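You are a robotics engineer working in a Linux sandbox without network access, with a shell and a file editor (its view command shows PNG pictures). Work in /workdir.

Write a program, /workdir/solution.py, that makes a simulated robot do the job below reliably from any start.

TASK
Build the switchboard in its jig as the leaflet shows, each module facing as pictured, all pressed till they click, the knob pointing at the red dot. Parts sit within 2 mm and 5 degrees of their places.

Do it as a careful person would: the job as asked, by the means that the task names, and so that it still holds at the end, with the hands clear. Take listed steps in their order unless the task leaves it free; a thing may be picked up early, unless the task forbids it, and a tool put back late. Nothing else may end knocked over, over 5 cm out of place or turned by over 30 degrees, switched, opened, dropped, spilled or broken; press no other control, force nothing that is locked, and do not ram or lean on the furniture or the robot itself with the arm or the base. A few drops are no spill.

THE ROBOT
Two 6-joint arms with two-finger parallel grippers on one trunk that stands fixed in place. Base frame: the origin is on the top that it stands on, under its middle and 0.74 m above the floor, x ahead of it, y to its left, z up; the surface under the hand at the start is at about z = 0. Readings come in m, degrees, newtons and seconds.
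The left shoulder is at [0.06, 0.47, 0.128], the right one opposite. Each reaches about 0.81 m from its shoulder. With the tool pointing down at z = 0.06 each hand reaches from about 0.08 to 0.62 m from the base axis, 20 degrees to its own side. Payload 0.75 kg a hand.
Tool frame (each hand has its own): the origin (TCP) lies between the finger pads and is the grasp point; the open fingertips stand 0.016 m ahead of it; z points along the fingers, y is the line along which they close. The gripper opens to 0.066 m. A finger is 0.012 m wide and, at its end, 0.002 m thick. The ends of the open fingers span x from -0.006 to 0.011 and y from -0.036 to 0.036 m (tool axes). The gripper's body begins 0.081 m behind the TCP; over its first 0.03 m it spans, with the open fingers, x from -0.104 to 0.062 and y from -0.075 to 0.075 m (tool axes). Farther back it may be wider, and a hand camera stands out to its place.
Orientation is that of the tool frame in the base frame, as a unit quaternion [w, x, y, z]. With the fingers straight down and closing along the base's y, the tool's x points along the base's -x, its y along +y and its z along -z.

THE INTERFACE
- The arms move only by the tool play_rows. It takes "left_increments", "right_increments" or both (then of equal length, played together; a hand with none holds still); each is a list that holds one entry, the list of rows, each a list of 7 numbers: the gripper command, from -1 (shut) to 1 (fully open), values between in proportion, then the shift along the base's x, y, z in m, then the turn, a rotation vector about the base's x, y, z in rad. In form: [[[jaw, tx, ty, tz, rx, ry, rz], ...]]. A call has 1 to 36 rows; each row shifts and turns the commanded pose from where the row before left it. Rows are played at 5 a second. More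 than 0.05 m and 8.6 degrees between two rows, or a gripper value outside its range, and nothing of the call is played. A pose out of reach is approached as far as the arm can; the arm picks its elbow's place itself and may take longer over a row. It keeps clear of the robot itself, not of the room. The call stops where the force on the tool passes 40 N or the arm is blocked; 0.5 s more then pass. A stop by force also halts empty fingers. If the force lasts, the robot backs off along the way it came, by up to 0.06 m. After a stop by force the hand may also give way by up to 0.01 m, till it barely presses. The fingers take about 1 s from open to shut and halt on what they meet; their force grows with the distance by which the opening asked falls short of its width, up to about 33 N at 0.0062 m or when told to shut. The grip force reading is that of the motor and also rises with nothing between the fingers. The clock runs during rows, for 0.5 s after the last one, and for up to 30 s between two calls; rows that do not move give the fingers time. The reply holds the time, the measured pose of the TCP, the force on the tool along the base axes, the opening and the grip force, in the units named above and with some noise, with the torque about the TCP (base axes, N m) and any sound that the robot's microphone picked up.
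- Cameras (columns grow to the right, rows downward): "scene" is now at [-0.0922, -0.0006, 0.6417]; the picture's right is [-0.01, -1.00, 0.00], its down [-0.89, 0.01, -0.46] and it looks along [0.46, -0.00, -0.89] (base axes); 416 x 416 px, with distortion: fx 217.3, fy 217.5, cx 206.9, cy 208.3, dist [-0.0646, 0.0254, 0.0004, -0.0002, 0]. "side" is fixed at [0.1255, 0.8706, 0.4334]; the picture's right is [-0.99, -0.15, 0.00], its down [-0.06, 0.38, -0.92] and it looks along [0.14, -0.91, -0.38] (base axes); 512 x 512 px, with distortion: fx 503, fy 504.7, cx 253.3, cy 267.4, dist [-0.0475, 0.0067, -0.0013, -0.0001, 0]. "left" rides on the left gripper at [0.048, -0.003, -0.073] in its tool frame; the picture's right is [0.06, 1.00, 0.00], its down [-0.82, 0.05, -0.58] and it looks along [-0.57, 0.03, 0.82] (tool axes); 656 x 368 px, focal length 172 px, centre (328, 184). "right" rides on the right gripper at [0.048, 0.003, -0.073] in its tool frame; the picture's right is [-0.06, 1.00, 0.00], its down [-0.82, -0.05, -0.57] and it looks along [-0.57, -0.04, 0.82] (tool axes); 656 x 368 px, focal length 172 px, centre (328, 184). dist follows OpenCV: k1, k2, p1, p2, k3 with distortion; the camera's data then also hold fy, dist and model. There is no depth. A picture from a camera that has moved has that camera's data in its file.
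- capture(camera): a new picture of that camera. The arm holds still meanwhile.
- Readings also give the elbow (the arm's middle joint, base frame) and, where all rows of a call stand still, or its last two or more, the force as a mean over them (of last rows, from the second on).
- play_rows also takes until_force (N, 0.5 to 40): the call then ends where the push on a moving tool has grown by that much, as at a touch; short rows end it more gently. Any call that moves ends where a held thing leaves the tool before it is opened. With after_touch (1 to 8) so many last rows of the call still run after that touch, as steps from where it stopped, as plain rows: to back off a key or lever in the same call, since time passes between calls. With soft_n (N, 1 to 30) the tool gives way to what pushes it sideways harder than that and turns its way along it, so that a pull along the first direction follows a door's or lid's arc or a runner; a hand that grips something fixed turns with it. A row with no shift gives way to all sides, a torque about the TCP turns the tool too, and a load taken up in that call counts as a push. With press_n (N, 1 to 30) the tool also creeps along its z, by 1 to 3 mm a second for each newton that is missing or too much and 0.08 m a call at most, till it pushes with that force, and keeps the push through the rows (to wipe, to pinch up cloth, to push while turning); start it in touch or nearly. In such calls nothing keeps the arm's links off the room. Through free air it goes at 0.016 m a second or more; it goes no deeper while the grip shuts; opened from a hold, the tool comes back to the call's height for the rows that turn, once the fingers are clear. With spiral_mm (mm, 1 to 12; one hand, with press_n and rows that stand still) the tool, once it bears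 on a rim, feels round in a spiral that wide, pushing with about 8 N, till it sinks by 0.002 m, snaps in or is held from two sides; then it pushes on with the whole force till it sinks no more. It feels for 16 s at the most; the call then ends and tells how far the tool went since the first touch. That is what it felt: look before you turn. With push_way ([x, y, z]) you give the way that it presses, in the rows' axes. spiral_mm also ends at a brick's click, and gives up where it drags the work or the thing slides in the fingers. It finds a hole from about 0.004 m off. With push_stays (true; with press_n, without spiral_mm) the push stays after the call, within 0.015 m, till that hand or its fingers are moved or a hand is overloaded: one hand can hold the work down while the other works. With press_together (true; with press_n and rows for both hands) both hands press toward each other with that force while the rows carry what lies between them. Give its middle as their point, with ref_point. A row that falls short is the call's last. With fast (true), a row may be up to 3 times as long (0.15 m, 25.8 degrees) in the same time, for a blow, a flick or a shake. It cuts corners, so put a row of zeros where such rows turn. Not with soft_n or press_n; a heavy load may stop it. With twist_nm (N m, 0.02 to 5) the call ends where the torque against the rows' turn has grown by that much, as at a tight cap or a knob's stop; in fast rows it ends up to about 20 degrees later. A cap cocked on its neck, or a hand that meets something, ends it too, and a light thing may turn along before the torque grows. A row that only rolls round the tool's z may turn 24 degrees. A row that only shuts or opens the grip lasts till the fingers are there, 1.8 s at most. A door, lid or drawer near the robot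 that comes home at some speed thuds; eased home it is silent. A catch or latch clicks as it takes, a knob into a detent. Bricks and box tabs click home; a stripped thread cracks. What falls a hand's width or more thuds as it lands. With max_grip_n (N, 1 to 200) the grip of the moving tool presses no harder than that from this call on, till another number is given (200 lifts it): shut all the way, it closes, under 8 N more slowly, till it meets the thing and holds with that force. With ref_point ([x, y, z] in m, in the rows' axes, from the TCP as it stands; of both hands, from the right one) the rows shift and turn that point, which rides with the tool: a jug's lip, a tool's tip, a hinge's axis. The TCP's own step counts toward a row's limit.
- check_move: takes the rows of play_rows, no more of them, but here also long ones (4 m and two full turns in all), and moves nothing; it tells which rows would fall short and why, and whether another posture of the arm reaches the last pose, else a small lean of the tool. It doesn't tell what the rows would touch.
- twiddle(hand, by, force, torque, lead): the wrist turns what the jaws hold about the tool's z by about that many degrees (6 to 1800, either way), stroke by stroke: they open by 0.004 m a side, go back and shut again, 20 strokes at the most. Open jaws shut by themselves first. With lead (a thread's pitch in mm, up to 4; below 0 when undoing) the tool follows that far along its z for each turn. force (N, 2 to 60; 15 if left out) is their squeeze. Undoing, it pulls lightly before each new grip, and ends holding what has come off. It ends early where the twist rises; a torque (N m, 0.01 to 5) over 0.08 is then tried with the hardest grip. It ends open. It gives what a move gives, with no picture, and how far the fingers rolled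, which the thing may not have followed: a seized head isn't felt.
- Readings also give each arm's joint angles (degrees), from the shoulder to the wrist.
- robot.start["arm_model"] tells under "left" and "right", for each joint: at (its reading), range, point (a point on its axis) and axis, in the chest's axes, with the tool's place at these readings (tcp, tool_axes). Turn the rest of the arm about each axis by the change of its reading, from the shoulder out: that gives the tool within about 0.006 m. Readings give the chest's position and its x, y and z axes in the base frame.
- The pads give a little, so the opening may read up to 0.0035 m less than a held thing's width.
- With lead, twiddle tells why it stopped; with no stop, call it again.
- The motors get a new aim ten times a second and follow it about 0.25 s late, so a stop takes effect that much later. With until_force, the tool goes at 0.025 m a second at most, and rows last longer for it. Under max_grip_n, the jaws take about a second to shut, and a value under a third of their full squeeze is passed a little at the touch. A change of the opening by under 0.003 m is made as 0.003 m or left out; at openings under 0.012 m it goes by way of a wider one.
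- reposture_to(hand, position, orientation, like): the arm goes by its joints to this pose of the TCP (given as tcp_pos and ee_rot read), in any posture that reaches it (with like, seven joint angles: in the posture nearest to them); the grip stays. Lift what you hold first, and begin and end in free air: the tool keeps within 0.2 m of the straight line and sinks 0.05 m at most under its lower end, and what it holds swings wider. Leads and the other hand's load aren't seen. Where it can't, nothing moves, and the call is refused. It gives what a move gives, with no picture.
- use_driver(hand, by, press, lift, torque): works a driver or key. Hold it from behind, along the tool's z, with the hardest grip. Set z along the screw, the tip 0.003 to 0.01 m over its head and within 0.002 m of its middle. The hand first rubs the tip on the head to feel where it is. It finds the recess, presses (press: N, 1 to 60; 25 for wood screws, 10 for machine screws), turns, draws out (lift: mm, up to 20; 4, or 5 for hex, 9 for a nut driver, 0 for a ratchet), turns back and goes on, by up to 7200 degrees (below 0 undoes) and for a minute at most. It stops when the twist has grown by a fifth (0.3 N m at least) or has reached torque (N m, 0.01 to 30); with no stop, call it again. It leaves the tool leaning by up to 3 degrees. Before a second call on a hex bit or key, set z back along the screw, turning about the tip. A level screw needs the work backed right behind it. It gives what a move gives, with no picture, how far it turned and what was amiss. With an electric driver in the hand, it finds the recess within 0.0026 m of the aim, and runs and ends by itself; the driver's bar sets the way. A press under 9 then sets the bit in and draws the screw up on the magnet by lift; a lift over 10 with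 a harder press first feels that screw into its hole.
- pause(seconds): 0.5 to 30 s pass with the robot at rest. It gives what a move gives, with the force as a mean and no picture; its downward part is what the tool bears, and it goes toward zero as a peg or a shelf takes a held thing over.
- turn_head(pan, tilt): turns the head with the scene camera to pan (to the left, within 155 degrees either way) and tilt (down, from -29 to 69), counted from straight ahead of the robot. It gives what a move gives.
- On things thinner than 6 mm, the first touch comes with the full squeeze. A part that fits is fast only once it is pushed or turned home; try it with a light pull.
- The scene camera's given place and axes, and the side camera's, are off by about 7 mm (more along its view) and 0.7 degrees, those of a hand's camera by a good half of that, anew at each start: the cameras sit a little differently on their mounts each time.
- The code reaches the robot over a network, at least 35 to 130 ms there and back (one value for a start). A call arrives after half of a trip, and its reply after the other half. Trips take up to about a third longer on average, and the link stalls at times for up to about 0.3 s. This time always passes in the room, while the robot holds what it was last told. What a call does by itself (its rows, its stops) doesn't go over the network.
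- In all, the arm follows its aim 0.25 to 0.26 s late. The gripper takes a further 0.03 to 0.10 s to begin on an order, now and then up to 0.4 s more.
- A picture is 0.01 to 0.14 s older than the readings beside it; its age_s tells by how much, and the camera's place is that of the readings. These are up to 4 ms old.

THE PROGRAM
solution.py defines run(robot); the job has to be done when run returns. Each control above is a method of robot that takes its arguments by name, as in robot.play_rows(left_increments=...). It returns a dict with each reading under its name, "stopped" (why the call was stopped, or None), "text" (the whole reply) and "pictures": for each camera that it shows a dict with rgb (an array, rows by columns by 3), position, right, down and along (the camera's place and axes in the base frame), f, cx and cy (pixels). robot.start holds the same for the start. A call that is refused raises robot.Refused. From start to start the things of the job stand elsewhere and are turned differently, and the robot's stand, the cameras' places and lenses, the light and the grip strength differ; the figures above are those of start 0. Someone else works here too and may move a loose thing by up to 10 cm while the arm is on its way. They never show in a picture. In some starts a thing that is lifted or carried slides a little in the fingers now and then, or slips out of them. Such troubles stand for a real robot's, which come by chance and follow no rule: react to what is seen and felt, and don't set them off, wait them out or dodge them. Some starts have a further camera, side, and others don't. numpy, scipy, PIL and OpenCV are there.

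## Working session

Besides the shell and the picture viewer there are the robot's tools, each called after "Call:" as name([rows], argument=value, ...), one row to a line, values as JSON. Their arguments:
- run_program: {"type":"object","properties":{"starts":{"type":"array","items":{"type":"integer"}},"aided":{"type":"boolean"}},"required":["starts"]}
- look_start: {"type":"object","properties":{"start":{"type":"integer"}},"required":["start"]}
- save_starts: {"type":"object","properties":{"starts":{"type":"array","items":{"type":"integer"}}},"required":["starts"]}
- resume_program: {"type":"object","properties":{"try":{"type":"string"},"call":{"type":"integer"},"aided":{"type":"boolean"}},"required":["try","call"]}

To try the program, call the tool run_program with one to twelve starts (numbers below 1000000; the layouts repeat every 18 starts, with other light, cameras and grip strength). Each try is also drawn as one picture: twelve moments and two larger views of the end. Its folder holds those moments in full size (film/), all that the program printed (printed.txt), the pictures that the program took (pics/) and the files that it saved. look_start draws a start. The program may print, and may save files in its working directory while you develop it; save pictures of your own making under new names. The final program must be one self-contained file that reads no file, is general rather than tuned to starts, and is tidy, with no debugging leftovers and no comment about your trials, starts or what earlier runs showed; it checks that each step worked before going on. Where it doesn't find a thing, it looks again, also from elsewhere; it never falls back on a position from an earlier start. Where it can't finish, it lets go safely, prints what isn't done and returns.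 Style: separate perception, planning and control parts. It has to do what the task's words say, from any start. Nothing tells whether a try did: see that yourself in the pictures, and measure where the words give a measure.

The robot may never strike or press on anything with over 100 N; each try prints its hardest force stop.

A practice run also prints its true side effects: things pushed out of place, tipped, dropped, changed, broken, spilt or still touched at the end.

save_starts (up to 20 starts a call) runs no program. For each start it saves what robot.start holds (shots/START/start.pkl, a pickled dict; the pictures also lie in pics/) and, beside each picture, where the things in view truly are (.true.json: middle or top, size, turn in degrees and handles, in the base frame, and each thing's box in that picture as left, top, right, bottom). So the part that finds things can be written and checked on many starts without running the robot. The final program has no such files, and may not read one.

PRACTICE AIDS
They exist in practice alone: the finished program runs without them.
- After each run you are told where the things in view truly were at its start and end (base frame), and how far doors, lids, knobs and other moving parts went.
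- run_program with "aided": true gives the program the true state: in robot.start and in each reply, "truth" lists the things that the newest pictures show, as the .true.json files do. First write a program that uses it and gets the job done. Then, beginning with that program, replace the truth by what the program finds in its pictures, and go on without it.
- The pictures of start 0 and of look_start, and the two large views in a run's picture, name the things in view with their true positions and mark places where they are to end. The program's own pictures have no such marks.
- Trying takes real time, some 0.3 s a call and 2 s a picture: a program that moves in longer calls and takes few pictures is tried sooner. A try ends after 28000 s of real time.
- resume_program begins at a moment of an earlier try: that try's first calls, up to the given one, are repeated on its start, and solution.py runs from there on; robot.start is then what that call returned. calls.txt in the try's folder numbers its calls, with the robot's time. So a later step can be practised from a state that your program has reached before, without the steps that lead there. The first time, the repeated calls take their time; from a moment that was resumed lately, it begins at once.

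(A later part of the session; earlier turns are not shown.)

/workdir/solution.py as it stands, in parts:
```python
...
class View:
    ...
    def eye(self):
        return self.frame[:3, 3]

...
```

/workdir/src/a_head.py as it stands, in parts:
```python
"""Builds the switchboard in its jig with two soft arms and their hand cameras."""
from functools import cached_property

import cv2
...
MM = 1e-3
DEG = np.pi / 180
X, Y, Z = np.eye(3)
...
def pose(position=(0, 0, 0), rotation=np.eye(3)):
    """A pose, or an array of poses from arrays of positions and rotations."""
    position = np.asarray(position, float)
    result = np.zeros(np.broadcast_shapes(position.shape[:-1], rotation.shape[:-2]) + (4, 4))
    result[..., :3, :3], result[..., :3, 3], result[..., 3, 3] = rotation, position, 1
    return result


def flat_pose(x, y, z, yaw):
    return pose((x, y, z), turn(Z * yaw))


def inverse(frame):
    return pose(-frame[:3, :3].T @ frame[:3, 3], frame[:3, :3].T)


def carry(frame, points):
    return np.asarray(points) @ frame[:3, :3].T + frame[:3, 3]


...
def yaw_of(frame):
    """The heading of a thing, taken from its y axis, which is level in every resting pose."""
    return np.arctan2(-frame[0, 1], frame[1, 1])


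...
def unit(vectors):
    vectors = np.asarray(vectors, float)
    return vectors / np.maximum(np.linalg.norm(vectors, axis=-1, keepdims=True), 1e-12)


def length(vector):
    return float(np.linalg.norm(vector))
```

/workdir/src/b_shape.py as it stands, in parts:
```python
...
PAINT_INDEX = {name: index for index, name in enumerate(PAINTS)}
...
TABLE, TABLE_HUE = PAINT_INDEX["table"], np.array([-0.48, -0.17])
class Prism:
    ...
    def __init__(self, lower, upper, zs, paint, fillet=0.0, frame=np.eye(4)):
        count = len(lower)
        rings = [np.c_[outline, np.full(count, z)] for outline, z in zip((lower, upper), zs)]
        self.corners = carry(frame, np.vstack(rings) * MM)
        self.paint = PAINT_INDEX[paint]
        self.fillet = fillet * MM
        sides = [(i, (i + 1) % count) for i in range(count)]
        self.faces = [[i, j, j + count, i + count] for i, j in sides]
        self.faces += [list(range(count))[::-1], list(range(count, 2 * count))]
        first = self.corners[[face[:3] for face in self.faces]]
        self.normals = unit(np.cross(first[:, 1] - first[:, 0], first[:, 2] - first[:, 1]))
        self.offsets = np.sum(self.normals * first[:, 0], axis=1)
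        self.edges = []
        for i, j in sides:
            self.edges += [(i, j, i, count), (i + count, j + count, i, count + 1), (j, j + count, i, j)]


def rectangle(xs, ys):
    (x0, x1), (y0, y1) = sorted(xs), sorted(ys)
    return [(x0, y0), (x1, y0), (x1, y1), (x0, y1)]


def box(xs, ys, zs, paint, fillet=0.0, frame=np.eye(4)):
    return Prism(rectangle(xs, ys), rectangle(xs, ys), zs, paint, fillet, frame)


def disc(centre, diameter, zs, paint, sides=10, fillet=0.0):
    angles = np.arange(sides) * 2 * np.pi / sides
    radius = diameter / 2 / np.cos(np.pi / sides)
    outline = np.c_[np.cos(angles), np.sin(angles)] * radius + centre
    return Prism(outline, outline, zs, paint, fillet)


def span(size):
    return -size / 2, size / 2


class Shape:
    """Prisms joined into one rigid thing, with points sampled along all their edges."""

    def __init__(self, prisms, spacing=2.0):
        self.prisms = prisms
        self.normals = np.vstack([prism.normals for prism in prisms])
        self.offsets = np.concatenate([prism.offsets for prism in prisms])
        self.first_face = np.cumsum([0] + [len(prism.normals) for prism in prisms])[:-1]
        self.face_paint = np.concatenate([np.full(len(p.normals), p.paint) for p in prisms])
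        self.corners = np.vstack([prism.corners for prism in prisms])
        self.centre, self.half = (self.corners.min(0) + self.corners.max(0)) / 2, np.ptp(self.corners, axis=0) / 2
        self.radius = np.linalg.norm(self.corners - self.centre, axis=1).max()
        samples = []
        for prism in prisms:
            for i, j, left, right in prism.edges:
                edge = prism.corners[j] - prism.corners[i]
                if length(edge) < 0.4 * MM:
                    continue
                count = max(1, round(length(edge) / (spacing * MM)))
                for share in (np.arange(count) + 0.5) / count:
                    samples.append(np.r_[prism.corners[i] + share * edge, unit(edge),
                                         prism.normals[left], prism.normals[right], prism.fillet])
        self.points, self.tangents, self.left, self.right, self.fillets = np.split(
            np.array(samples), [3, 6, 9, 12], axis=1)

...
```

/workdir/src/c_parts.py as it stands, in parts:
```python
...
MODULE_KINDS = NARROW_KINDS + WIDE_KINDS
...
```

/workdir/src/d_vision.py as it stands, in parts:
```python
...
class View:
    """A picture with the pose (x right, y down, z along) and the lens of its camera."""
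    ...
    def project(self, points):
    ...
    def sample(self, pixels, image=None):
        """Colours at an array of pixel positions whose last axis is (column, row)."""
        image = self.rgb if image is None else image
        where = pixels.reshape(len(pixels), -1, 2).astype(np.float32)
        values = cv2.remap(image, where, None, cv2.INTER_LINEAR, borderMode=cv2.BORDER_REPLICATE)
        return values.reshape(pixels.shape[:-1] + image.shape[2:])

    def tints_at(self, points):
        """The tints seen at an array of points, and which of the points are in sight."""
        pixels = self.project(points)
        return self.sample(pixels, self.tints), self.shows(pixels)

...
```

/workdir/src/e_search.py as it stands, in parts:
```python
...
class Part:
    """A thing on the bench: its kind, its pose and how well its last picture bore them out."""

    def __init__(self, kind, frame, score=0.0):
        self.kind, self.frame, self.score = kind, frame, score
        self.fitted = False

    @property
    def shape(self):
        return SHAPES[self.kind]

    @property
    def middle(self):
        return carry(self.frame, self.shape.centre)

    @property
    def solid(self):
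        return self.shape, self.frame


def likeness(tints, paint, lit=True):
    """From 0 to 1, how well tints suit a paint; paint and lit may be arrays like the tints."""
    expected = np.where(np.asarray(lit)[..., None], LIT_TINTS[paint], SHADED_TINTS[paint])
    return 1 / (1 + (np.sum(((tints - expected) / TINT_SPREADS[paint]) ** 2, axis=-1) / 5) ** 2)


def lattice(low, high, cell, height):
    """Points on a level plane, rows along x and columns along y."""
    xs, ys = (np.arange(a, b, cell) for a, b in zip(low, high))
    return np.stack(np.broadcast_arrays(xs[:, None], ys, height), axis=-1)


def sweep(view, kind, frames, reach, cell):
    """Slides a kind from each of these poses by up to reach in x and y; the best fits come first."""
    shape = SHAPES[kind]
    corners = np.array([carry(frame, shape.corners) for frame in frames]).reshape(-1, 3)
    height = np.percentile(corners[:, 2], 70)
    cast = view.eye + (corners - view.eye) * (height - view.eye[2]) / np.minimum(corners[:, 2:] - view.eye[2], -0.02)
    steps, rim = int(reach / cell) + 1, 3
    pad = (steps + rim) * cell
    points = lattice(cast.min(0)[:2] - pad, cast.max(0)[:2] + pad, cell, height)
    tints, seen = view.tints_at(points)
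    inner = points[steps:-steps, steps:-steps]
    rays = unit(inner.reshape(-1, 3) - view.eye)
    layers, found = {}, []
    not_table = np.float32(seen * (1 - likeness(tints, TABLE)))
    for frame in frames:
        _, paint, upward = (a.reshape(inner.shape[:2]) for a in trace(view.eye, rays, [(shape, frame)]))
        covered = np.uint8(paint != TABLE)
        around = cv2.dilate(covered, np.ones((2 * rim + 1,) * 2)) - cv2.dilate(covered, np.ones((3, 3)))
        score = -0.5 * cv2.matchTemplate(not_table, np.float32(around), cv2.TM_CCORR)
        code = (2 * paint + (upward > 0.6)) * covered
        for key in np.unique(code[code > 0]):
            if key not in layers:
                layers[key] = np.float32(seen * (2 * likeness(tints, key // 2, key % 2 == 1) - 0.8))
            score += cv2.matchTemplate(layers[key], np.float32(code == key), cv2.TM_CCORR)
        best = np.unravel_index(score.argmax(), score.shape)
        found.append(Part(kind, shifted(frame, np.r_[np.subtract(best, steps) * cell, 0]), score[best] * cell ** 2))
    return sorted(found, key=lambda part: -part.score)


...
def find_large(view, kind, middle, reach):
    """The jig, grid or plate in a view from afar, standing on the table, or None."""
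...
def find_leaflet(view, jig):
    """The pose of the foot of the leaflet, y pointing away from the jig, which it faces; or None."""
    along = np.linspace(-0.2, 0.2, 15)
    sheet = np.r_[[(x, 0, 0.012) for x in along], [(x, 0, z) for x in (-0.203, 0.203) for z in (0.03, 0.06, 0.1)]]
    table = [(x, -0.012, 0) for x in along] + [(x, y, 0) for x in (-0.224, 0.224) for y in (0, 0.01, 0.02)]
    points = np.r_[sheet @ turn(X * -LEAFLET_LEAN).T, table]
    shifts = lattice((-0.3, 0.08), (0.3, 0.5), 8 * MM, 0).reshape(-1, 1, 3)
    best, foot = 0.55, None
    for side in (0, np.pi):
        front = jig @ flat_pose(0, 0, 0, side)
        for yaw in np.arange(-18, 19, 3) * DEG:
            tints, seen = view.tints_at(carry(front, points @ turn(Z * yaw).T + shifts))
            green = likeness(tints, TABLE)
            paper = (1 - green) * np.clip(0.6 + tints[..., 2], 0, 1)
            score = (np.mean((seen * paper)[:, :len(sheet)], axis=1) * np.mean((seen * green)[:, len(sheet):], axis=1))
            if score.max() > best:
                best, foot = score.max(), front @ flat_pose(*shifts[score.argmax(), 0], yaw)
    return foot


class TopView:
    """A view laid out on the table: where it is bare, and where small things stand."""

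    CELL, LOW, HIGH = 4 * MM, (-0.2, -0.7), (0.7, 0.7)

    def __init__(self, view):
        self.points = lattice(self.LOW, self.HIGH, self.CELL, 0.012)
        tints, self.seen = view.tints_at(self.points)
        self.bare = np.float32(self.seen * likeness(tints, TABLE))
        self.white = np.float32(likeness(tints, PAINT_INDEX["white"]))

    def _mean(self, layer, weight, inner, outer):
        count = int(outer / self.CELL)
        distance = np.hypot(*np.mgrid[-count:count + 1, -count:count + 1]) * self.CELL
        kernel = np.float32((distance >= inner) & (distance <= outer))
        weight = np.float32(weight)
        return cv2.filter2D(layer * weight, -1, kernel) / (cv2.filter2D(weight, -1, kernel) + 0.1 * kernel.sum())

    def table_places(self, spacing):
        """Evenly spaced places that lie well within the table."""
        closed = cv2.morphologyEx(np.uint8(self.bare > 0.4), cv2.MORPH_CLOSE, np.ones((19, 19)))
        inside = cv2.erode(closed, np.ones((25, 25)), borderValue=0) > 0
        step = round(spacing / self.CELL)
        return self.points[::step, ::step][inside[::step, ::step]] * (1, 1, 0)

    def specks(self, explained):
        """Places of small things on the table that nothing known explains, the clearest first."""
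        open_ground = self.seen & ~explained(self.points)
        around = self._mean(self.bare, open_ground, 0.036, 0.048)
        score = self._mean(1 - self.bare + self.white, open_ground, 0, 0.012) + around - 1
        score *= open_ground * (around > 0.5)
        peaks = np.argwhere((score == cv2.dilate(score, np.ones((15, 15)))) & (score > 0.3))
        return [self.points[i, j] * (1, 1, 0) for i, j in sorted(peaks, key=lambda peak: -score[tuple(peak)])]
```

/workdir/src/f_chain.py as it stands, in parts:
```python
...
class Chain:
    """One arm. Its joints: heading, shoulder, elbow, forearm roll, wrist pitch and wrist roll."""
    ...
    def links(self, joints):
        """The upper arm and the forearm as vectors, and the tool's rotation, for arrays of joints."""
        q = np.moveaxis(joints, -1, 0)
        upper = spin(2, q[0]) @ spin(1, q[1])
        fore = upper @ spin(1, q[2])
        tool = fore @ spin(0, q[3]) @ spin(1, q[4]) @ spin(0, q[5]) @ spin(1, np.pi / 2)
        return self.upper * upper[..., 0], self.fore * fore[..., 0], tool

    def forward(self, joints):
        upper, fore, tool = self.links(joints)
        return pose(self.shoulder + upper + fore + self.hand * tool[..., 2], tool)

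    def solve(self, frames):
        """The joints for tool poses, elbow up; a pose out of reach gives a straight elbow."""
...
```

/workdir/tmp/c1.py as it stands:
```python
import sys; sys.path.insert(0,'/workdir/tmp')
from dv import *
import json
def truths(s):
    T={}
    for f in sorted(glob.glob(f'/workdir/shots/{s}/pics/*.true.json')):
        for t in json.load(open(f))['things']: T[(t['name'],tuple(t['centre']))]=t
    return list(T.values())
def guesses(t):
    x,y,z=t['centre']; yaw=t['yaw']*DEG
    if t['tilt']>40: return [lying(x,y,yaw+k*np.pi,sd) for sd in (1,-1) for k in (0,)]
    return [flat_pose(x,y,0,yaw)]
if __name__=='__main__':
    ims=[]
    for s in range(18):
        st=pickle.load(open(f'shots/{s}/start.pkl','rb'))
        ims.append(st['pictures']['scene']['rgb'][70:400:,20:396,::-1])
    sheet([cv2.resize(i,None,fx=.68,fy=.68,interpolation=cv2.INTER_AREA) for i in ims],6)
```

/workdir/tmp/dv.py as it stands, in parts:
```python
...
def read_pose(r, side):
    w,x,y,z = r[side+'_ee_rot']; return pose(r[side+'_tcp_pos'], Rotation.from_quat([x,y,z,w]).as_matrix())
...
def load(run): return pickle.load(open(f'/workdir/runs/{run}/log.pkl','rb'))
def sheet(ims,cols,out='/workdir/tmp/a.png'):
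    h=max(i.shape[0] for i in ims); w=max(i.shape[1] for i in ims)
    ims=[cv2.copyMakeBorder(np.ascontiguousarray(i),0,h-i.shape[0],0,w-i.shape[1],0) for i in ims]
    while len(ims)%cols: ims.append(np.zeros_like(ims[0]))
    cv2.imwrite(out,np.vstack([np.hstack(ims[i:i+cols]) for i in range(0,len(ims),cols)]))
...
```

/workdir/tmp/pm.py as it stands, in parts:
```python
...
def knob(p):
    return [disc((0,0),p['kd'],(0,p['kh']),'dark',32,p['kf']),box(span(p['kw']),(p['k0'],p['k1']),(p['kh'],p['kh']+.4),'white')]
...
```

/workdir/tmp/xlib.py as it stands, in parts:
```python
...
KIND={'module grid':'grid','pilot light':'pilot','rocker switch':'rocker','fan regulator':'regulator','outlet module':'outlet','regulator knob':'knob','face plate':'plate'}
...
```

View /workdir/start0/pics/000_side.png

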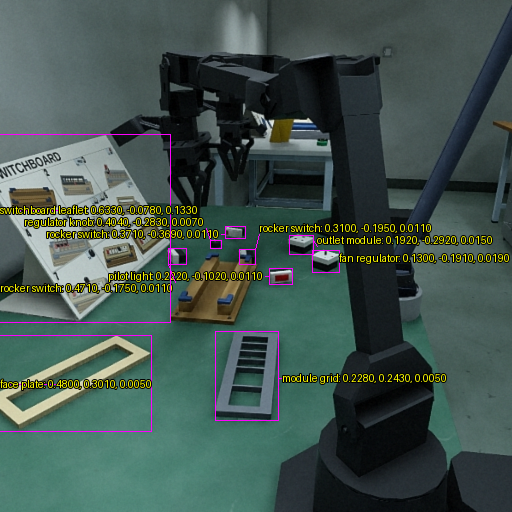

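```bash
cd /workdir && python3 - <<'E'
import re
p='src/a_head.py'; s=open(p).read()
s=s.replace("from functools import cached_property\n","from copy import copy\nfrom functools import cached_property\n")
open(p,'w').write(s)

p='src/b_shape.py'; s=open(p).read()
s=s.replace('''            self.edges += [(i, j, i, count), (i + count, j + count, i, count + 1), (j, j + count, i, j)]
''','''            self.edges += [(i, j, i, count), (i + count, j + count, i, count + 1), (j, j + count, i, j)]

    def placed(self, frame):
        other = copy(self)
        other.corners, other.normals = carry(frame, self.corners), self.normals @ frame[:3, :3].T
        other.offsets = self.offsets + other.normals @ frame[:3, 3]
        return other

    def distance(self, points):
        """About how far outside an array of points lies; negative inside."""
        beyond = points @ self.normals.T - self.offsets
        return np.linalg.norm(np.maximum(beyond, 0), axis=-1) + np.minimum(beyond.max(axis=-1), 0)

    def hides(self, eye, points, margin):
        """Which points the prism, grown by a margin, covers as seen from the eye."""
        slope = (points - eye) @ self.normals.T
        reach = (self.offsets + margin - self.normals @ eye) / np.where(slope == 0, 1e-12, slope)
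        return np.where(slope < 0, reach, 0).max(axis=-1) < np.where(slope < 0, 1, np.minimum(reach, 1)).min(axis=-1)
''')
s=s.replace('''def span(size):
    return -size / 2, size / 2
''','''def span(size):
    return -size / 2, size / 2


def beam(start, end, width):
    """A square bar of a width in mm between two points."""
    along = unit(np.subtract(end, start))
    across = unit(np.cross(along, X if abs(along[0]) < 0.9 else Y))
    frame = pose(start, np.c_[across, np.cross(along, across), along])
    return box(span(width), span(width), (0, length(np.subtract(end, start)) / MM), "dark", frame=frame)
''')
s=s.replace('''        self.radius = np.linalg.norm(self.corners - self.centre, axis=1).max()
''','''        self.radius = np.linalg.norm(self.corners - self.centre, axis=1).max()
        self.hull = box(*np.c_[self.corners.min(0), self.corners.max(0)] / MM, "dark")
''')
open(p,'w').write(s)

p='src/e_search.py'; s=open(p).read()
i=s.index('class TopView:')
s=s[:i]+'''class TopView:
    """A view laid out on the table, less what known prisms cover: where it is bare, what stands on it."""

    CELL = 3 * MM

    def __init__(self, view, known, low=(-0.25, -0.75), high=(0.75, 0.75)):
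        self.points = lattice(low, high, self.CELL, 0.012)
        tints, self.seen = view.tints_at(self.points)
        self.open = self.seen.copy()
        for prism in known:
            self.open[self.open] = ~prism.hides(view.eye, self.points[self.open], 6 * MM)
        self.bare = np.float32(self.seen * likeness(tints, TABLE))
        self.white, self.dark = (np.maximum(*(likeness(tints, PAINT_INDEX[paint], lit) for lit in (True, False)))
                                 for paint in ("white", "dark"))

    def _mean(self, layer, inner, outer):
        """The mean of a layer over the open ground in a ring round each cell."""
        count = int(outer / self.CELL)
        distance = np.hypot(*np.mgrid[-count:count + 1, -count:count + 1]) * self.CELL
        ring = np.float32((distance >= inner) & (distance <= outer))
        total, weight = (cv2.filter2D(np.float32(self.open * values), -1, ring) for values in (layer, 1))
        return total / np.maximum(weight, (0.3 if inner else 0.7) * ring.sum())

    def _peaks(self, score, least):
        score = cv2.GaussianBlur(score, (0, 0), 1.5)
        peaks = np.argwhere((score == cv2.dilate(score, np.ones((19, 19)))) & (score > least))
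        return [(float(score[i, j]), self.points[i, j] * (1, 1, 0)) for i, j in peaks]

    def table_places(self, spacing):
        """Evenly spaced places that lie well within the table."""
        closed = cv2.morphologyEx(np.uint8(self.bare > 0.4), cv2.MORPH_CLOSE, np.ones((25, 25)))
        inside = cv2.erode(closed, np.ones((33, 33)), borderValue=0) > 0
        step = round(spacing / self.CELL)
        return self.points[::step, ::step][inside[::step, ::step]] * (1, 1, 0)

    def light_specks(self):
        """Scores and places of what may be modules."""
        return self._peaks(self._mean(self.white, 0, 0.018) * self._mean(self.bare, 0.04, 0.052) ** 2, 0.04)

    def dark_specks(self):
        """Scores and places of what may be the knob."""
        return self._peaks(self._mean(self.dark * (1 - self.bare), 0, 0.012) * self._mean(self.bare, 0.021, 0.03) ** 2, 0.04)
'''
s=s.replace('''        self.kind, self.frame, self.score = kind, frame, score
        self.fitted = False
''','''        self.kind, self.frame, self.score = kind, frame, score
''')
s=s.replace('''    @property
    def solid(self):
        return self.shape, self.frame
''','''    @property
    def solid(self):
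        return self.shape, self.frame

    @property
    def hull(self):
        return self.shape.hull.placed(self.frame)
''')
s=s.replace("best, foot = 0.55, None","best, foot = 0.4, None")
open(p,'w').write(s)
E
cat > tmp/c4.py <<'E'
import sys,time; sys.path.insert(0,'/workdir/tmp')
from c1 import *
def fixtures(st):
    P=[disc((0,0),104,(0,50),'dark',8),beam((0,0,.03),(-.25,0,.55),56)]
    for s in ('left','right'):
        c=Chain(st,s); x,y=c.shoulder[:2]/MM
        P+=[disc((x,y),215,(0,25),'dark',8),disc((x,y),145,(0,80),'dark',8),disc((x,y),110,(0,165),'dark',8),box((x-210,x),(y-60,y+60),(0,60),'dark')]
        q=c.solve(read_pose(st,s)); u,f,R=c.links(q); T=c.forward(q)
        P+=[beam(c.shoulder,c.shoulder+u,70),beam(c.shoulder+u,c.shoulder+u+f,70),box((-104,62),span(150),(-230,16),'dark',frame=T)]
    return P
for s in range(18):
    st=pickle.load(open(f'shots/{s}/start.pkl','rb')); v=View(st['pictures']['scene']); T=truths(s); t0=time.time()
    jig=find_large(v,'jig',(.28,0,0),.3); leaf=find_leaflet(v,jig.frame); t1=time.time()
    big={k:find_large(v,k,(.25,0,0),.55) for k in ('grid','plate')}; t2=time.time()
    P=fixtures(st)+[p.hull for p in [jig,*big.values()]]
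    msg=''
    if leaf is not None:
        P.append(box(span(460),(-8,200),(0,300),'white',frame=leaf))
        for t in T:
            if t['name'] not in KIND: msg=f" leaf {(inverse(flat_pose(*t['centre'][:2],0,t['yaw']*DEG))@leaf)[:2,3]*1000} {yaw_of(leaf)/DEG-t['yaw']:.1f}"
    tv=TopView(v,P)
    small=[t for t in T if KIND.get(t['name']) in MODULE_KINDS+('knob',)]
    print(s,msg,f'{time.time()-t2:.1f}')
    for S in tv.light_specks(),tv.dark_specks():
        lab=''
        for sc,p in sorted(S,key=lambda a:-a[0])[:9]:
            d=[np.hypot(*(p[:2]-t['centre'][:2])) for t in small]; i=int(np.argmin(d)); lab+=(f" {KIND[small[i]['name']][:2]}{d[i]*1000:.0f}" if d[i]<.04 else f' X({p[0]:.2f},{p[1]:.2f})')+f':{sc:.2f}'
        print('    ',lab)
E
python3 tmp/c4.py
```

```text
0  leaf [ 41.79 -98.82] 1.7 0.6
      re8:0.94 pi7:0.58 ou2:0.54 X(-0.08,-0.39):0.54 X(-0.19,-0.47):0.43 X(-0.25,-0.33):0.42 X(-0.21,-0.28):0.41 ro7:0.41 X(-0.19,-0.24):0.41
      kn6:0.20 pi12:0.20 ro10:0.15 ro13:0.13 X(0.33,-0.65):0.12 X(-0.07,0.26):0.11 X(-0.08,-0.16):0.10 X(-0.07,0.15):0.10 X(-0.11,0.23):0.10
1  leaf [ -2.45 -67.73] -0.8 0.7
      ro7:0.62 ro22:0.61 ro10:0.55 re21:0.53 X(-0.01,-0.62):0.50 pi27:0.48 X(-0.12,-0.37):0.44 ou18:0.44 X(-0.14,-0.60):0.40
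      ro2:0.31 kn9:0.23 X(0.31,-0.62):0.20 X(-0.11,0.10):0.19 X(-0.11,0.22):0.19 pi11:0.18 X(-0.11,0.27):0.17 X(-0.11,0.16):0.16 X(-0.11,0.32):0.16
2  leaf [ -6.77 -92.29] -3.6 0.6
      ou5:0.87 ro6:0.71 ro6:0.52 X(-0.17,-0.46):0.43 X(0.42,0.20):0.43 re10:0.42 X(-0.25,0.11):0.37 X(0.02,0.08):0.37 X(-0.25,0.37):0.36
      kn8:0.36 ro10:0.28 X(0.28,-0.56):0.22 X(0.01,0.36):0.22 X(-0.17,0.12):0.18 X(-0.17,0.23):0.16 X(-0.17,-0.10):0.15 ro8:0.14 X(-0.17,-0.16):0.13
3  leaf [ 10.54 -96.38] 1.8 0.6
      ro11:0.80 pi16:0.52 re14:0.46 X(-0.11,-0.61):0.42 ou6:0.41 X(0.04,-0.75):0.40 X(-0.10,-0.39):0.35 X(-0.10,-0.35):0.34 ro15:0.34
      ro12:0.22 pi1:0.19 X(0.02,0.36):0.19 ro15:0.17 X(-0.07,0.40):0.14 X(-0.07,0.13):0.14 X(-0.07,0.23):0.14 ro23:0.13 X(-0.07,0.32):0.12
4  leaf [  30.48 -103.66] 4.3 0.6
      re7:0.97 ro9:0.56 pi14:0.55 X(-0.08,-0.37):0.49 ro18:0.44 X(-0.08,-0.08):0.40 ou1:0.38 X(-0.19,-0.45):0.37 X(-0.25,-0.37):0.36
      ro13:0.28 ro16:0.25 pi4:0.21 ro21:0.19 X(0.02,-0.36):0.17 X(-0.07,0.07):0.13 X(-0.07,0.18):0.13 X(-0.07,0.13):0.12 X(0.31,-0.61):0.12
5  leaf [   2.55 -100.43] 1.7 0.7
      ro8:0.67 ro6:0.63 pi9:0.61 X(-0.15,-0.64):0.49 X(-0.12,-0.33):0.49 X(-0.12,-0.37):0.49 ou4:0.48 X(-0.12,-0.10):0.42 X(-0.12,-0.20):0.40
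      pi8:0.34 ro12:0.30 ro10:0.29 kn9:0.28 X(-0.11,0.08):0.15 X(-0.12,0.12):0.15 X(-0.12,0.21):0.15 X(-0.12,0.26):0.14 X(-0.12,0.61):0.12
6  leaf [  8.55 -77.72] -0.3 0.6
      ro19:0.78 ro4:0.74 pi14:0.73 ou26:0.62 ro8:0.61 X(-0.12,-0.36):0.45 X(-0.12,-0.10):0.37 X(-0.12,-0.22):0.36 X(0.07,0.03):0.32
      pi10:0.26 ro4:0.24 X(-0.11,0.59):0.18 X(-0.11,0.07):0.18 X(-0.11,0.11):0.16 X(-0.11,0.27):0.16 X(-0.11,0.33):0.16 X(-0.11,0.18):0.15 X(-0.11,0.38):0.14
7  leaf [ -1.62 -71.99] 0.3 0.6
      ro1:0.76 ro9:0.65 ro13:0.59 re9:0.39 X(-0.21,-0.32):0.39 X(-0.20,0.21):0.39 X(-0.20,-0.27):0.38 X(-0.20,0.13):0.38 X(-0.12,-0.24):0.36
      ro5:0.29 ro15:0.25 pi3:0.20 ro9:0.15 X(-0.12,0.09):0.12 X(-0.12,0.22):0.12 X(-0.12,0.14):0.12 X(-0.12,0.18):0.11 X(-0.11,-0.23):0.11
8  leaf [  -9.61 -107.87] 1.2 0.5
      ro20:0.71 ou14:0.67 pi9:0.63 re22:0.48 X(-0.17,-0.46):0.46 ro19:0.46 X(0.03,0.10):0.40 X(-0.25,-0.32):0.39 X(0.01,0.18):0.39
      X(0.01,-0.36):0.43 X(0.08,-0.35):0.31 pi19:0.29 X(-0.10,-0.40):0.29 ro5:0.28 X(-0.05,-0.40):0.27 ro33:0.25 kn33:0.25 ro18:0.20
9  leaf [ 12.98 -93.79] 0.6 0.5
      ro10:0.61 pi8:0.54 X(-0.18,0.09):0.45 X(-0.18,0.26):0.39 X(-0.18,0.17):0.39 ro9:0.36 X(-0.19,0.35):0.34 re10:0.34 X(0.58,-0.62):0.31
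      X(0.09,0.36):0.42 ro9:0.31 X(0.03,0.35):0.30 X(-0.05,0.40):0.28 ro5:0.28 ro8:0.26 kn12:0.23 X(-0.10,0.40):0.23 X(0.34,-0.61):0.22
10  leaf [ -11.3  -101.25] 1.6 0.7
      ro6:0.69 ro4:0.58 ro7:0.54 X(0.01,-0.62):0.47 ou12:0.46 X(-0.19,0.09):0.37 X(-0.19,-0.21):0.35 X(-0.20,-0.26):0.34 X(-0.08,-0.09):0.33
      ro11:0.28 ro11:0.26 X(0.33,-0.60):0.22 ro12:0.22 pi14:0.21 X(0.34,-0.68):0.17 X(-0.08,0.07):0.14 X(-0.08,0.18):0.13 X(-0.07,0.14):0.12
11  leaf [ -3.7  -81.87] -1.1 0.6
      pi13:0.77 ro10:0.68 X(-0.15,-0.67):0.46 X(-0.01,-0.61):0.46 ro12:0.46 X(-0.14,-0.60):0.42 X(-0.21,0.58):0.40 X(-0.21,-0.21):0.39 ou25:0.39
      pi2:0.29 X(0.30,-0.61):0.27 ro2:0.13 X(-0.12,0.09):0.12 X(-0.12,0.21):0.12 kn3:0.11 X(-0.12,-0.07):0.10 ro6:0.10 X(-0.12,0.60):0.10
12  leaf [-13.69 -89.27] -3.1 0.5
      ro18:0.80 pi17:0.60 re7:0.45 X(-0.01,0.07):0.41 ro9:0.40 X(0.52,0.10):0.36 X(0.45,-0.67):0.35 X(0.36,-0.67):0.35 X(-0.21,-0.23):0.32
      X(0.02,-0.36):0.38 X(-0.11,-0.40):0.32 kn9:0.32 ro2:0.23 X(0.09,-0.36):0.23 pi14:0.23 X(-0.12,0.07):0.22 ro25:0.20 X(-0.11,0.38):0.20
13  leaf [ -3.08 -83.86] 1.8 0.6
      ro8:0.75 ro2:0.56 ou7:0.47 re12:0.42 X(0.03,-0.75):0.41 X(-0.08,-0.61):0.41 X(-0.12,-0.74):0.40 X(0.08,-0.71):0.39 X(-0.08,-0.37):0.35
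      pi10:0.22 ro13:0.22 ro10:0.18 X(-0.07,0.09):0.17 X(-0.07,0.13):0.17 X(-0.09,0.18):0.16 X(-0.08,0.24):0.16 X(-0.07,-0.16):0.15 X(-0.07,0.36):0.15
14  0.7
      re18:0.93 ou19:0.87 ro8:0.83 ro15:0.71 ro16:0.67 X(0.56,0.42):0.53 X(0.02,0.67):0.48 X(0.56,0.51):0.48 X(0.57,0.56):0.47
      X(0.10,-0.36):0.42 X(0.02,-0.35):0.39 kn10:0.34 ro15:0.33 ro20:0.27 pi20:0.21 X(0.55,-0.54):0.15 ro21:0.14 X(0.64,-0.49):0.14
15  leaf [  1.73 -87.05] -1.6 0.7
      ro5:0.78 ro16:0.60 X(-0.08,-0.39):0.44 X(-0.25,-0.37):0.40 X(-0.07,-0.60):0.39 X(-0.19,-0.49):0.39 re17:0.38 ro7:0.38 X(-0.25,-0.52):0.37
      kn6:0.30 ro5:0.28 ro16:0.22 X(0.33,-0.71):0.21 X(-0.06,0.23):0.17 X(-0.06,0.14):0.16 X(-0.06,0.08):0.16 ro7:0.15 X(-0.06,-0.17):0.14
16  leaf [  3.05 -72.38] 2.5 0.7
      ro17:0.73 ro28:0.68 pi19:0.64 ro22:0.56 X(-0.22,-0.43):0.46 X(-0.25,-0.28):0.43 X(-0.22,-0.37):0.43 X(-0.17,-0.48):0.41 X(-0.02,-0.62):0.41
      ro14:0.21 pi26:0.19 kn15:0.18 ro25:0.16 X(0.07,-0.03):0.15 X(0.17,0.43):0.15 X(-0.15,0.09):0.14 X(0.11,0.37):0.14 X(-0.16,0.25):0.14
17  leaf [ -8.06 -92.14] -1.0 0.8
      ro9:0.70 ou6:0.60 ro11:0.58 re6:0.54 ro12:0.48 X(-0.13,-0.65):0.47 X(-0.09,-0.34):0.45 X(-0.09,-0.37):0.45 X(-0.09,-0.09):0.44
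      X(0.01,-0.75):0.27 X(0.28,-0.67):0.25 ro13:0.24 ro12:0.23 X(0.28,-0.75):0.19 X(-0.07,0.61):0.17 X(-0.07,0.67):0.17 X(-0.07,0.07):0.16 X(-0.08,0.14):0.14
```

```bash
cd /workdir && cat > tmp/c5.py <<'E'
import sys,time; sys.path.insert(0,'/workdir/tmp')
from c1 import *
ims=[]
for s in map(int,sys.argv[1:]):
    st=pickle.load(open(f'shots/{s}/start.pkl','rb')); v=View(st['pictures']['scene'])
    tv=TopView(v,[]); t,_=v.tints_at(tv.points)
    f=lambda a:np.ascontiguousarray(np.clip(a,0,255).astype(np.uint8)[::-1,::-1])
    ims+=[f(v.sample(v.project(tv.points))[...,::-1]*1.6), f(np.dstack([tv.white,tv.bare,tv.dark])*255), f(np.dstack([t[...,1]*400+100,t[...,2]*100+100,t[...,0]*400+60]))]
sheet(ims,3)
E
python3 tmp/c5.py 0 6 17
```

```text
(no output)
```

View /workdir/tmp/a.png

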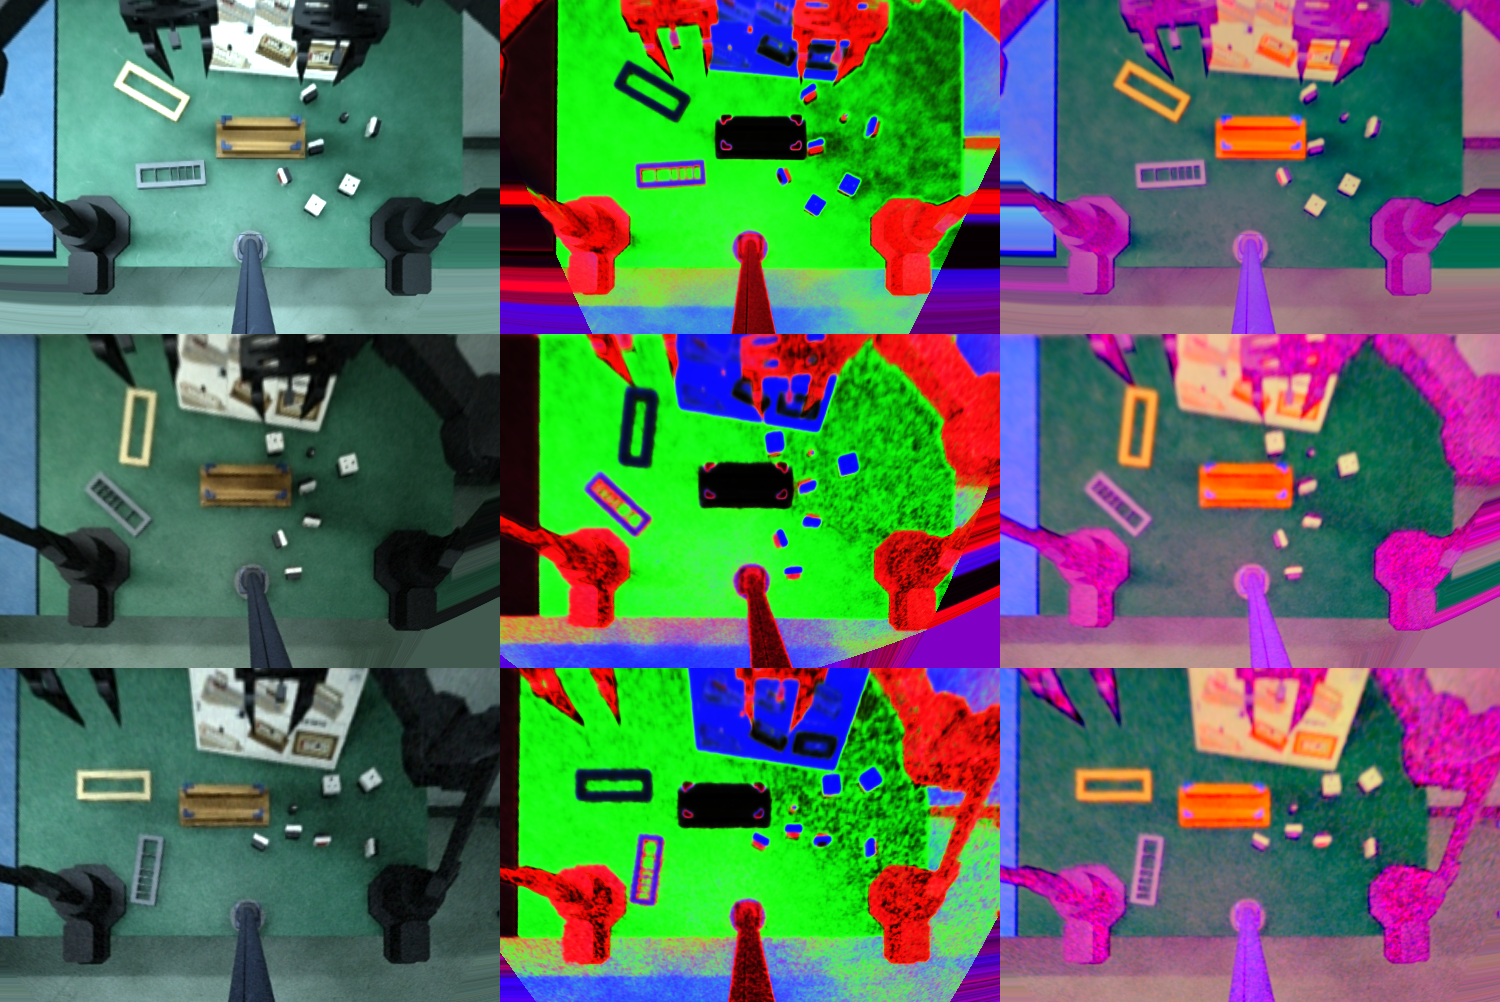

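```bash
cd /workdir && python3 - <<'E'
p='src/e_search.py'; s=open(p).read()
i=s.index('class TopView:')
s=s[:i]+'''class TopView:
    """A view laid out on the table, less what known prisms cover: where it is bare, what stands on it."""

    CELL = 3 * MM

    def __init__(self, view, known, low=(-0.25, -0.75), high=(0.75, 0.75)):
        self.points = lattice(low, high, self.CELL, 0.012)
        tints, seen = view.tints_at(self.points)
        self.open = seen.copy()
        for prism in known:
            self.open[self.open] = ~prism.hides(view.eye, self.points[self.open], 6 * MM)
        self.bare = np.float32(seen * greenness(tints))
        patches = cv2.morphologyEx(np.uint8(cv2.blur(self.bare, (5, 5)) > 0.7), cv2.MORPH_OPEN, np.ones((9, 9)))
        self.table = np.zeros_like(patches)
        if patches.any():
            cv2.fillConvexPoly(self.table, cv2.convexHull(cv2.findNonZero(patches)), 1)
        ground = cv2.medianBlur(np.uint8(np.clip(128 + 100 * tints * self.open[..., None], 0, 255)), 35)
        contrast = tints - (ground - 128.0) / 100
        self.light = np.clip(contrast[..., 2] - 0.2, 0, 0.6) * (1 - self.bare) / 0.6
        self.dark = np.clip(contrast[..., 0] / 0.2, 0, 1) * np.clip(0.3 - contrast[..., 2] / 0.4, 0, 1)

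    def _mean(self, layer, inner, outer):
        """The mean of a layer over the open ground in a ring round each cell."""
        count = int(outer / self.CELL)
        distance = np.hypot(*np.mgrid[-count:count + 1, -count:count + 1]) * self.CELL
        ring = np.float32((distance >= inner) & (distance <= outer))
        total, weight = (cv2.filter2D(np.float32(self.open * values), -1, ring) for values in (layer, 1))
        return total / np.maximum(weight, (0.3 if inner else 0.7) * ring.sum())

    def _peaks(self, score, least):
        score = cv2.GaussianBlur(score * self.table, (0, 0), 1.5)
        peaks = np.argwhere((score == cv2.dilate(score, np.ones((19, 19)))) & (score > least))
        return [(float(score[i, j]), self.points[i, j] * (1, 1, 0)) for i, j in peaks]

    def table_places(self, spacing):
        """Evenly spaced places that lie well within the table."""
        inside = cv2.erode(self.table, np.ones((41, 41)), borderValue=0) > 0
        step = round(spacing / self.CELL)
        return self.points[::step, ::step][inside[::step, ::step]] * (1, 1, 0)

    def light_specks(self):
        """Scores and places of what may be modules."""
        return self._peaks(self._mean(self.light, 0, 0.018) * self._mean(self.bare, 0.04, 0.052) ** 2, 0.04)

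    def dark_specks(self):
        """Scores and places of what may be the knob."""
        alone = 1 - np.minimum(8 * self._mean(self.light, 0, 0.03), 0.8)
        return self._peaks(self._mean(self.dark, 0, 0.012) * self._mean(self.bare, 0.021, 0.03) ** 2 * alone, 0.04)
'''
s=s.replace('''def lattice(low''','''def greenness(tints):
    """From 0 to 1, how surely tints are those of the table, whose sheen varies."""
    return np.clip((0.24 - tints[..., 0]) / 0.1, 0, 1) * np.clip((0.25 - tints[..., 1]) / 0.1, 0, 1)


def lattice(low''')
s=s.replace("(1 - likeness(tints, TABLE))","(1 - greenness(tints))").replace("green = likeness(tints, TABLE)","green = greenness(tints)")
open(p,'w').write(s)
E
python3 tmp/c4.py
```

```text
0  leaf [ -14.05 -103.39] -1.3 0.7
      ou9:0.98 re10:0.97 ro4:0.60 ro14:0.47 pi3:0.41 X(0.37,-0.66):0.06
      kn6:0.56 X(-0.06,0.40):0.44 X(0.28,-0.03):0.37 X(0.28,0.02):0.36 X(0.28,-0.15):0.36 X(0.28,0.08):0.32 X(0.11,0.36):0.20 X(-0.06,0.07):0.19 X(0.33,-0.65):0.16
1  leaf [ -2.98 -75.71] -0.8 0.7
      ou25:0.97 re25:0.96 ro9:0.77 ro12:0.76 pi27:0.49 ro25:0.45
      kn12:0.55 X(0.24,0.14):0.41 X(0.24,0.10):0.41 X(0.24,0.04):0.39 X(0.24,-0.04):0.37 X(0.24,-0.10):0.34 X(-0.10,0.60):0.24 X(0.40,0.20):0.24 X(0.41,0.25):0.21
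2  leaf [   1.15 -100.37] -0.6 0.7
      ou11:0.96 re14:0.94 ro2:0.71 ro11:0.48 pi10:0.48 ro7:0.45 X(0.33,-0.56):0.06 X(0.44,-0.56):0.06
      X(-0.17,0.55):0.65 kn3:0.52 X(0.27,-0.56):0.45 X(0.34,0.45):0.38 X(0.37,0.33):0.35 X(-0.17,0.08):0.35 X(0.17,0.19):0.32 X(0.18,-0.05):0.31 X(0.17,0.08):0.30
3  leaf [  11.21 -104.35] 1.8 0.6
      ou12:0.98 re17:0.95 ro8:0.65 ro21:0.56 ro1:0.56 pi14:0.43 X(0.57,-0.70):0.07
      X(0.27,0.02):0.41 X(0.27,-0.08):0.41 X(0.27,-0.03):0.40 X(0.27,-0.13):0.38 X(0.27,-0.19):0.37 X(0.10,0.36):0.28 X(0.43,0.26):0.22 ro19:0.21 kn9:0.20
4  leaf [  -2.07 -109.01] 1.3 0.6
      re8:0.96 ou5:0.95 ro10:0.56 ro13:0.54 ro9:0.44 pi10:0.43 X(0.57,-0.58):0.09 X(0.36,-0.58):0.05
      X(0.27,0.14):0.38 X(0.27,-0.04):0.36 X(0.27,0.01):0.35 X(0.27,0.05):0.34 ro31:0.33 X(0.32,0.25):0.22 X(0.17,0.19):0.13 X(0.02,-0.36):0.12 X(-0.02,-0.06):0.12
5  leaf [   2.55 -100.43] 1.7 0.7
      ou8:0.97 re6:0.96 ro9:0.66 ro9:0.53 ro7:0.48 pi11:0.42 X(0.57,-0.54):0.06 X(0.34,-0.54):0.06
      kn5:0.52 X(0.22,0.15):0.39 X(0.22,0.01):0.37 X(0.34,0.28):0.33 X(0.10,0.36):0.19 X(0.02,-0.36):0.17 X(-0.03,0.06):0.11 X(0.10,-0.36):0.11 X(-0.10,0.40):0.11
6  leaf [  9.76 -85.63] 2.7 0.6
      ou28:0.96 ro10:0.72 ro17:0.70 ro19:0.58 pi14:0.50
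      X(0.23,0.05):0.42 X(0.10,0.36):0.41 X(0.23,0.00):0.38 X(0.23,0.13):0.38 X(0.23,-0.10):0.38 X(0.23,-0.05):0.37 X(0.17,0.42):0.21 X(0.17,0.31):0.19 X(0.37,0.29):0.19
7  leaf [ -0.69 -87.96] 0.3 0.5
      re17:0.97 ou17:0.97 ro9:0.57 ro2:0.52 ro16:0.49 pi24:0.49 X(0.39,-0.71):0.08
      X(0.23,0.04):0.41 X(0.23,-0.04):0.38 X(-0.11,0.39):0.37 X(0.23,-0.12):0.35 X(0.38,0.29):0.26 X(-0.11,0.09):0.26 pi15:0.16 X(-0.02,0.06):0.11 X(-0.10,-0.38):0.11
8  leaf [  -9.86 -115.87] 1.2 0.6
      re18:0.97 ou14:0.94 ro19:0.53 ro20:0.52 ro10:0.50 pi9:0.41 X(0.31,-0.66):0.05
      kn30:0.65 X(0.01,-0.36):0.60 X(0.09,-0.35):0.51 X(-0.10,-0.40):0.43 X(-0.05,-0.40):0.42 X(0.26,0.32):0.32 X(0.37,0.21):0.29 X(0.16,-0.11):0.27 X(0.16,0.02):0.22
9  leaf [  13.48 -101.78] 3.6 0.6
      re9:0.95 ro13:0.49 ro13:0.49 ro14:0.49 pi5:0.42 X(0.59,-0.61):0.08
      X(0.02,0.36):0.59 X(-0.14,-0.39):0.52 X(0.10,0.36):0.50 X(-0.07,0.40):0.48 X(0.27,0.02):0.37 X(-0.06,-0.07):0.37 X(-0.06,-0.40):0.34 X(0.27,-0.09):0.33 X(-0.07,0.06):0.33
10  leaf [ -10.66 -109.22] -1.4 0.6
      ou6:0.98 pi11:0.58 ro6:0.54 ro8:0.54 ro7:0.51 X(0.67,-0.59):0.07
      re28:0.45 X(0.27,-0.02):0.45 X(-0.07,0.59):0.43 X(0.27,0.13):0.43 X(0.27,0.03):0.40 X(-0.07,0.40):0.34 X(0.09,0.02):0.24 X(0.37,0.45):0.22 X(0.04,-0.71):0.21
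11  leaf [ -4.01 -97.87] -1.1 0.7
      re15:0.98 ou14:0.97 ro8:0.64 ro2:0.62 ro13:0.58 pi15:0.42 X(0.66,-0.61):0.10
      X(0.28,-0.62):0.56 X(-0.12,0.60):0.54 X(0.23,-0.01):0.40 X(0.23,-0.06):0.39 X(0.23,0.05):0.39 X(-0.12,0.08):0.38 X(-0.11,0.40):0.37 X(0.23,0.14):0.35 kn5:0.28
12  leaf [ -14.54 -105.24] -3.1 0.8
      re1:0.97 ou3:0.94 ro3:0.80 ro17:0.54 pi14:0.47 ro17:0.13 X(0.47,-0.65):0.08
      kn8:0.70 X(0.01,-0.36):0.63 X(0.09,-0.36):0.40 X(0.23,0.05):0.37 X(0.22,-0.09):0.36 X(-0.11,0.39):0.36 X(-0.05,-0.40):0.34 X(-0.12,0.07):0.31 X(-0.11,-0.40):0.31
13  leaf [ -3.25 -91.86] 1.8 0.6
      ou14:0.97 re17:0.97 ro7:0.72 ro17:0.65 ro10:0.59 pi11:0.50 X(0.56,-0.70):0.12 X(0.40,-0.70):0.10
      X(0.28,-0.07):0.46 X(0.27,-0.00):0.41 X(0.28,-0.19):0.39 kn8:0.38 X(0.28,0.04):0.36 ro28:0.22 X(0.11,0.23):0.18 X(-0.06,0.08):0.16 X(-0.06,0.38):0.15
14  0.7
      re18:0.97 ou18:0.96 ro8:0.60 ro17:0.53 pi14:0.49 ro16:0.49 X(-0.25,0.35):0.16 X(-0.25,-0.28):0.14 X(-0.08,0.23):0.13
      kn10:0.69 X(0.02,-0.36):0.61 X(0.10,-0.35):0.56 X(-0.09,-0.40):0.51 X(-0.05,-0.40):0.50 X(0.10,0.01):0.32 X(-0.03,0.06):0.29 ro29:0.20 X(0.10,-0.19):0.20
15  leaf [  1.1  -95.03] -1.6 0.5
      ou19:0.97 re25:0.90 ro15:0.58 ro9:0.52 ro20:0.49 kn15:0.04 X(0.70,-0.70):0.04
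      kn7:0.43 X(0.28,-0.10):0.43 X(0.28,0.03):0.42 X(0.28,-0.14):0.41 X(0.28,-0.20):0.41 X(0.28,-0.02):0.40 X(0.06,0.05):0.32 X(0.17,0.42):0.31 X(0.11,0.37):0.31
16  leaf [  2.58 -80.31] 2.5 0.7
      re31:0.98 ou29:0.93 ro29:0.78 ro31:0.56 ro17:0.50 pi19:0.45 X(0.34,-0.62):0.14 X(0.51,-0.62):0.06
      kn18:0.60 X(-0.16,0.60):0.54 X(0.17,-0.43):0.51 X(0.17,0.43):0.39 X(0.19,0.07):0.37 X(0.19,0.13):0.35 X(0.12,0.37):0.29 X(-0.15,0.09):0.26 X(0.06,0.20):0.19
17  leaf [  -6.95 -100.06] 2.0 0.6
      re8:0.95 ou6:0.87 ro12:0.76 ro10:0.66 pi3:0.60 ro12:0.53
      X(0.27,0.13):0.46 X(0.27,0.04):0.39 kn7:0.37 X(0.35,0.37):0.24 X(0.01,-0.36):0.23 X(0.28,-0.05):0.22 X(0.18,0.26):0.21 X(0.35,0.49):0.17 X(0.11,-0.37):0.17
```

```bash
cd /workdir && python3 - <<'E'
p='src/b_shape.py'; s=open(p).read()
s=s.replace("< np.where(slope < 0, 1, np.minimum(reach, 1)).min(axis=-1)","< np.where(slope < 0, np.inf, reach).min(axis=-1)")
open(p,'w').write(s)
E
sed -i 's/disc((x,y),215,(0,25)/disc((x,y),230,(0,25)/; s/box((x-210,x),(y-60,y+60),(0,60)/box((x-215,x),(y-70,y+70),(0,60)/' tmp/c4.py
python3 tmp/c4.py | awk 'NR%3==0' | cut -c1-130; python3 tmp/c5.py 14 8 12
```

```text
      kn6:0.56 X(-0.06,0.38):0.42 X(-0.06,0.07):0.19 X(0.33,-0.65):0.16 X(-0.06,-0.07):0.12 ro21:0.09 ro32:0.06 X(0.54,-0.51):0.05
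      kn12:0.55 X(-0.10,0.61):0.23 X(-0.10,0.38):0.15 X(0.30,-0.61):0.12 X(-0.02,0.06):0.10 X(0.09,0.26):0.10 X(0.23,0.03):0.09 re
      X(-0.18,0.54):0.64 kn5:0.51 X(0.27,-0.56):0.45 X(-0.17,0.08):0.35 X(-0.16,-0.10):0.27 X(0.16,0.08):0.15 X(-0.02,-0.06):0.12 
      X(-0.06,0.37):0.26 ro19:0.20 kn9:0.20 X(-0.06,0.07):0.17 X(-0.03,0.06):0.12 re40:0.12 X(0.39,-0.31):0.11 X(-0.06,-0.06):0.10
      ro31:0.33 X(-0.02,-0.06):0.12 X(-0.02,0.06):0.09 X(-0.05,0.37):0.08 X(0.32,-0.25):0.08 X(0.31,-0.58):0.07 ro18:0.07 ro12:0.0
      kn5:0.52 pi12:0.34 X(-0.03,0.06):0.11 X(0.72,-0.45):0.11 X(0.28,-0.54):0.10 X(-0.10,0.61):0.10 ro24:0.10 ro30:0.09 X(-0.02,-
      X(0.23,0.13):0.20 X(0.23,0.09):0.19 X(0.22,-0.06):0.16 X(0.22,0.04):0.16 X(0.22,0.31):0.10 X(0.02,-0.07):0.09 X(-0.02,-0.06)
      X(-0.11,0.38):0.40 X(-0.11,0.09):0.26 pi15:0.16 X(-0.10,-0.37):0.14 X(-0.02,0.06):0.11 X(0.02,-0.70):0.10 X(-0.11,-0.07):0.0
      kn28:0.66 X(0.07,0.05):0.19 X(0.25,-0.32):0.17 X(-0.03,-0.06):0.13 X(-0.04,0.06):0.12 X(0.15,0.02):0.08 X(0.25,-0.66):0.08 X
      X(-0.14,-0.37):0.55 X(-0.07,0.38):0.48 X(-0.06,-0.07):0.37 X(-0.07,0.06):0.33 kn10:0.33 X(-0.06,-0.37):0.32 X(0.25,-0.62):0.
      re28:0.45 X(-0.07,0.60):0.40 X(-0.07,0.38):0.35 X(0.04,-0.71):0.21 X(0.10,-0.75):0.21 X(0.26,0.02):0.18 X(0.08,0.03):0.17 X(
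      X(-0.13,0.61):0.57 X(0.28,-0.62):0.56 X(-0.12,0.08):0.38 X(-0.11,0.38):0.36 X(-0.11,-0.07):0.28 kn6:0.26 X(-0.11,-0.37):0.15
      kn8:0.69 X(-0.11,0.38):0.35 X(-0.12,0.07):0.31 X(-0.12,-0.08):0.30 X(-0.11,-0.37):0.20 X(0.31,-0.64):0.17 ro25:0.16 X(-0.04,
      kn8:0.38 X(-0.06,0.37):0.22 ro28:0.22 X(-0.06,0.08):0.16 X(-0.02,0.06):0.14 re39:0.14 X(-0.06,-0.06):0.13 X(0.27,-0.12):0.10
      kn10:0.68 X(0.10,-0.34):0.30 X(-0.03,0.06):0.29 X(0.09,0.00):0.26 ro29:0.20 X(0.11,-0.19):0.16 X(0.01,-0.34):0.16 X(-0.05,-0
      kn7:0.43 X(0.07,0.05):0.24 X(0.32,-0.71):0.20 X(-0.05,0.37):0.13 X(0.27,-0.10):0.11 re33:0.09 pi28:0.09 X(-0.02,0.06):0.08 X
      kn18:0.59 X(-0.16,0.61):0.51 X(-0.15,0.09):0.26 X(0.06,-0.71):0.18 X(0.11,-0.75):0.18 X(0.18,0.06):0.17 X(-0.14,0.38):0.16 X
      kn7:0.37 X(0.27,0.13):0.15 X(-0.02,0.06):0.13 X(-0.05,0.61):0.13 X(0.27,0.05):0.12 X(0.13,0.26):0.10 X(0.35,-0.22):0.10 X(-0Traceback (most recent call last):
  File "/workdir/tmp/c5.py", line 8, in <module>
    ims+=[f(v.sample(v.project(tv.points))[...,::-1]*1.6), f(np.dstack([tv.white,tv.bare,tv.dark])*255), f(np.dstack([t[...,1]*400+100,t[...,2]*100+100,t[...,0]*400+60]))]
                                                                        ^^^^^^^^
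AttributeError: 'TopView' object has no attribute 'white'
```

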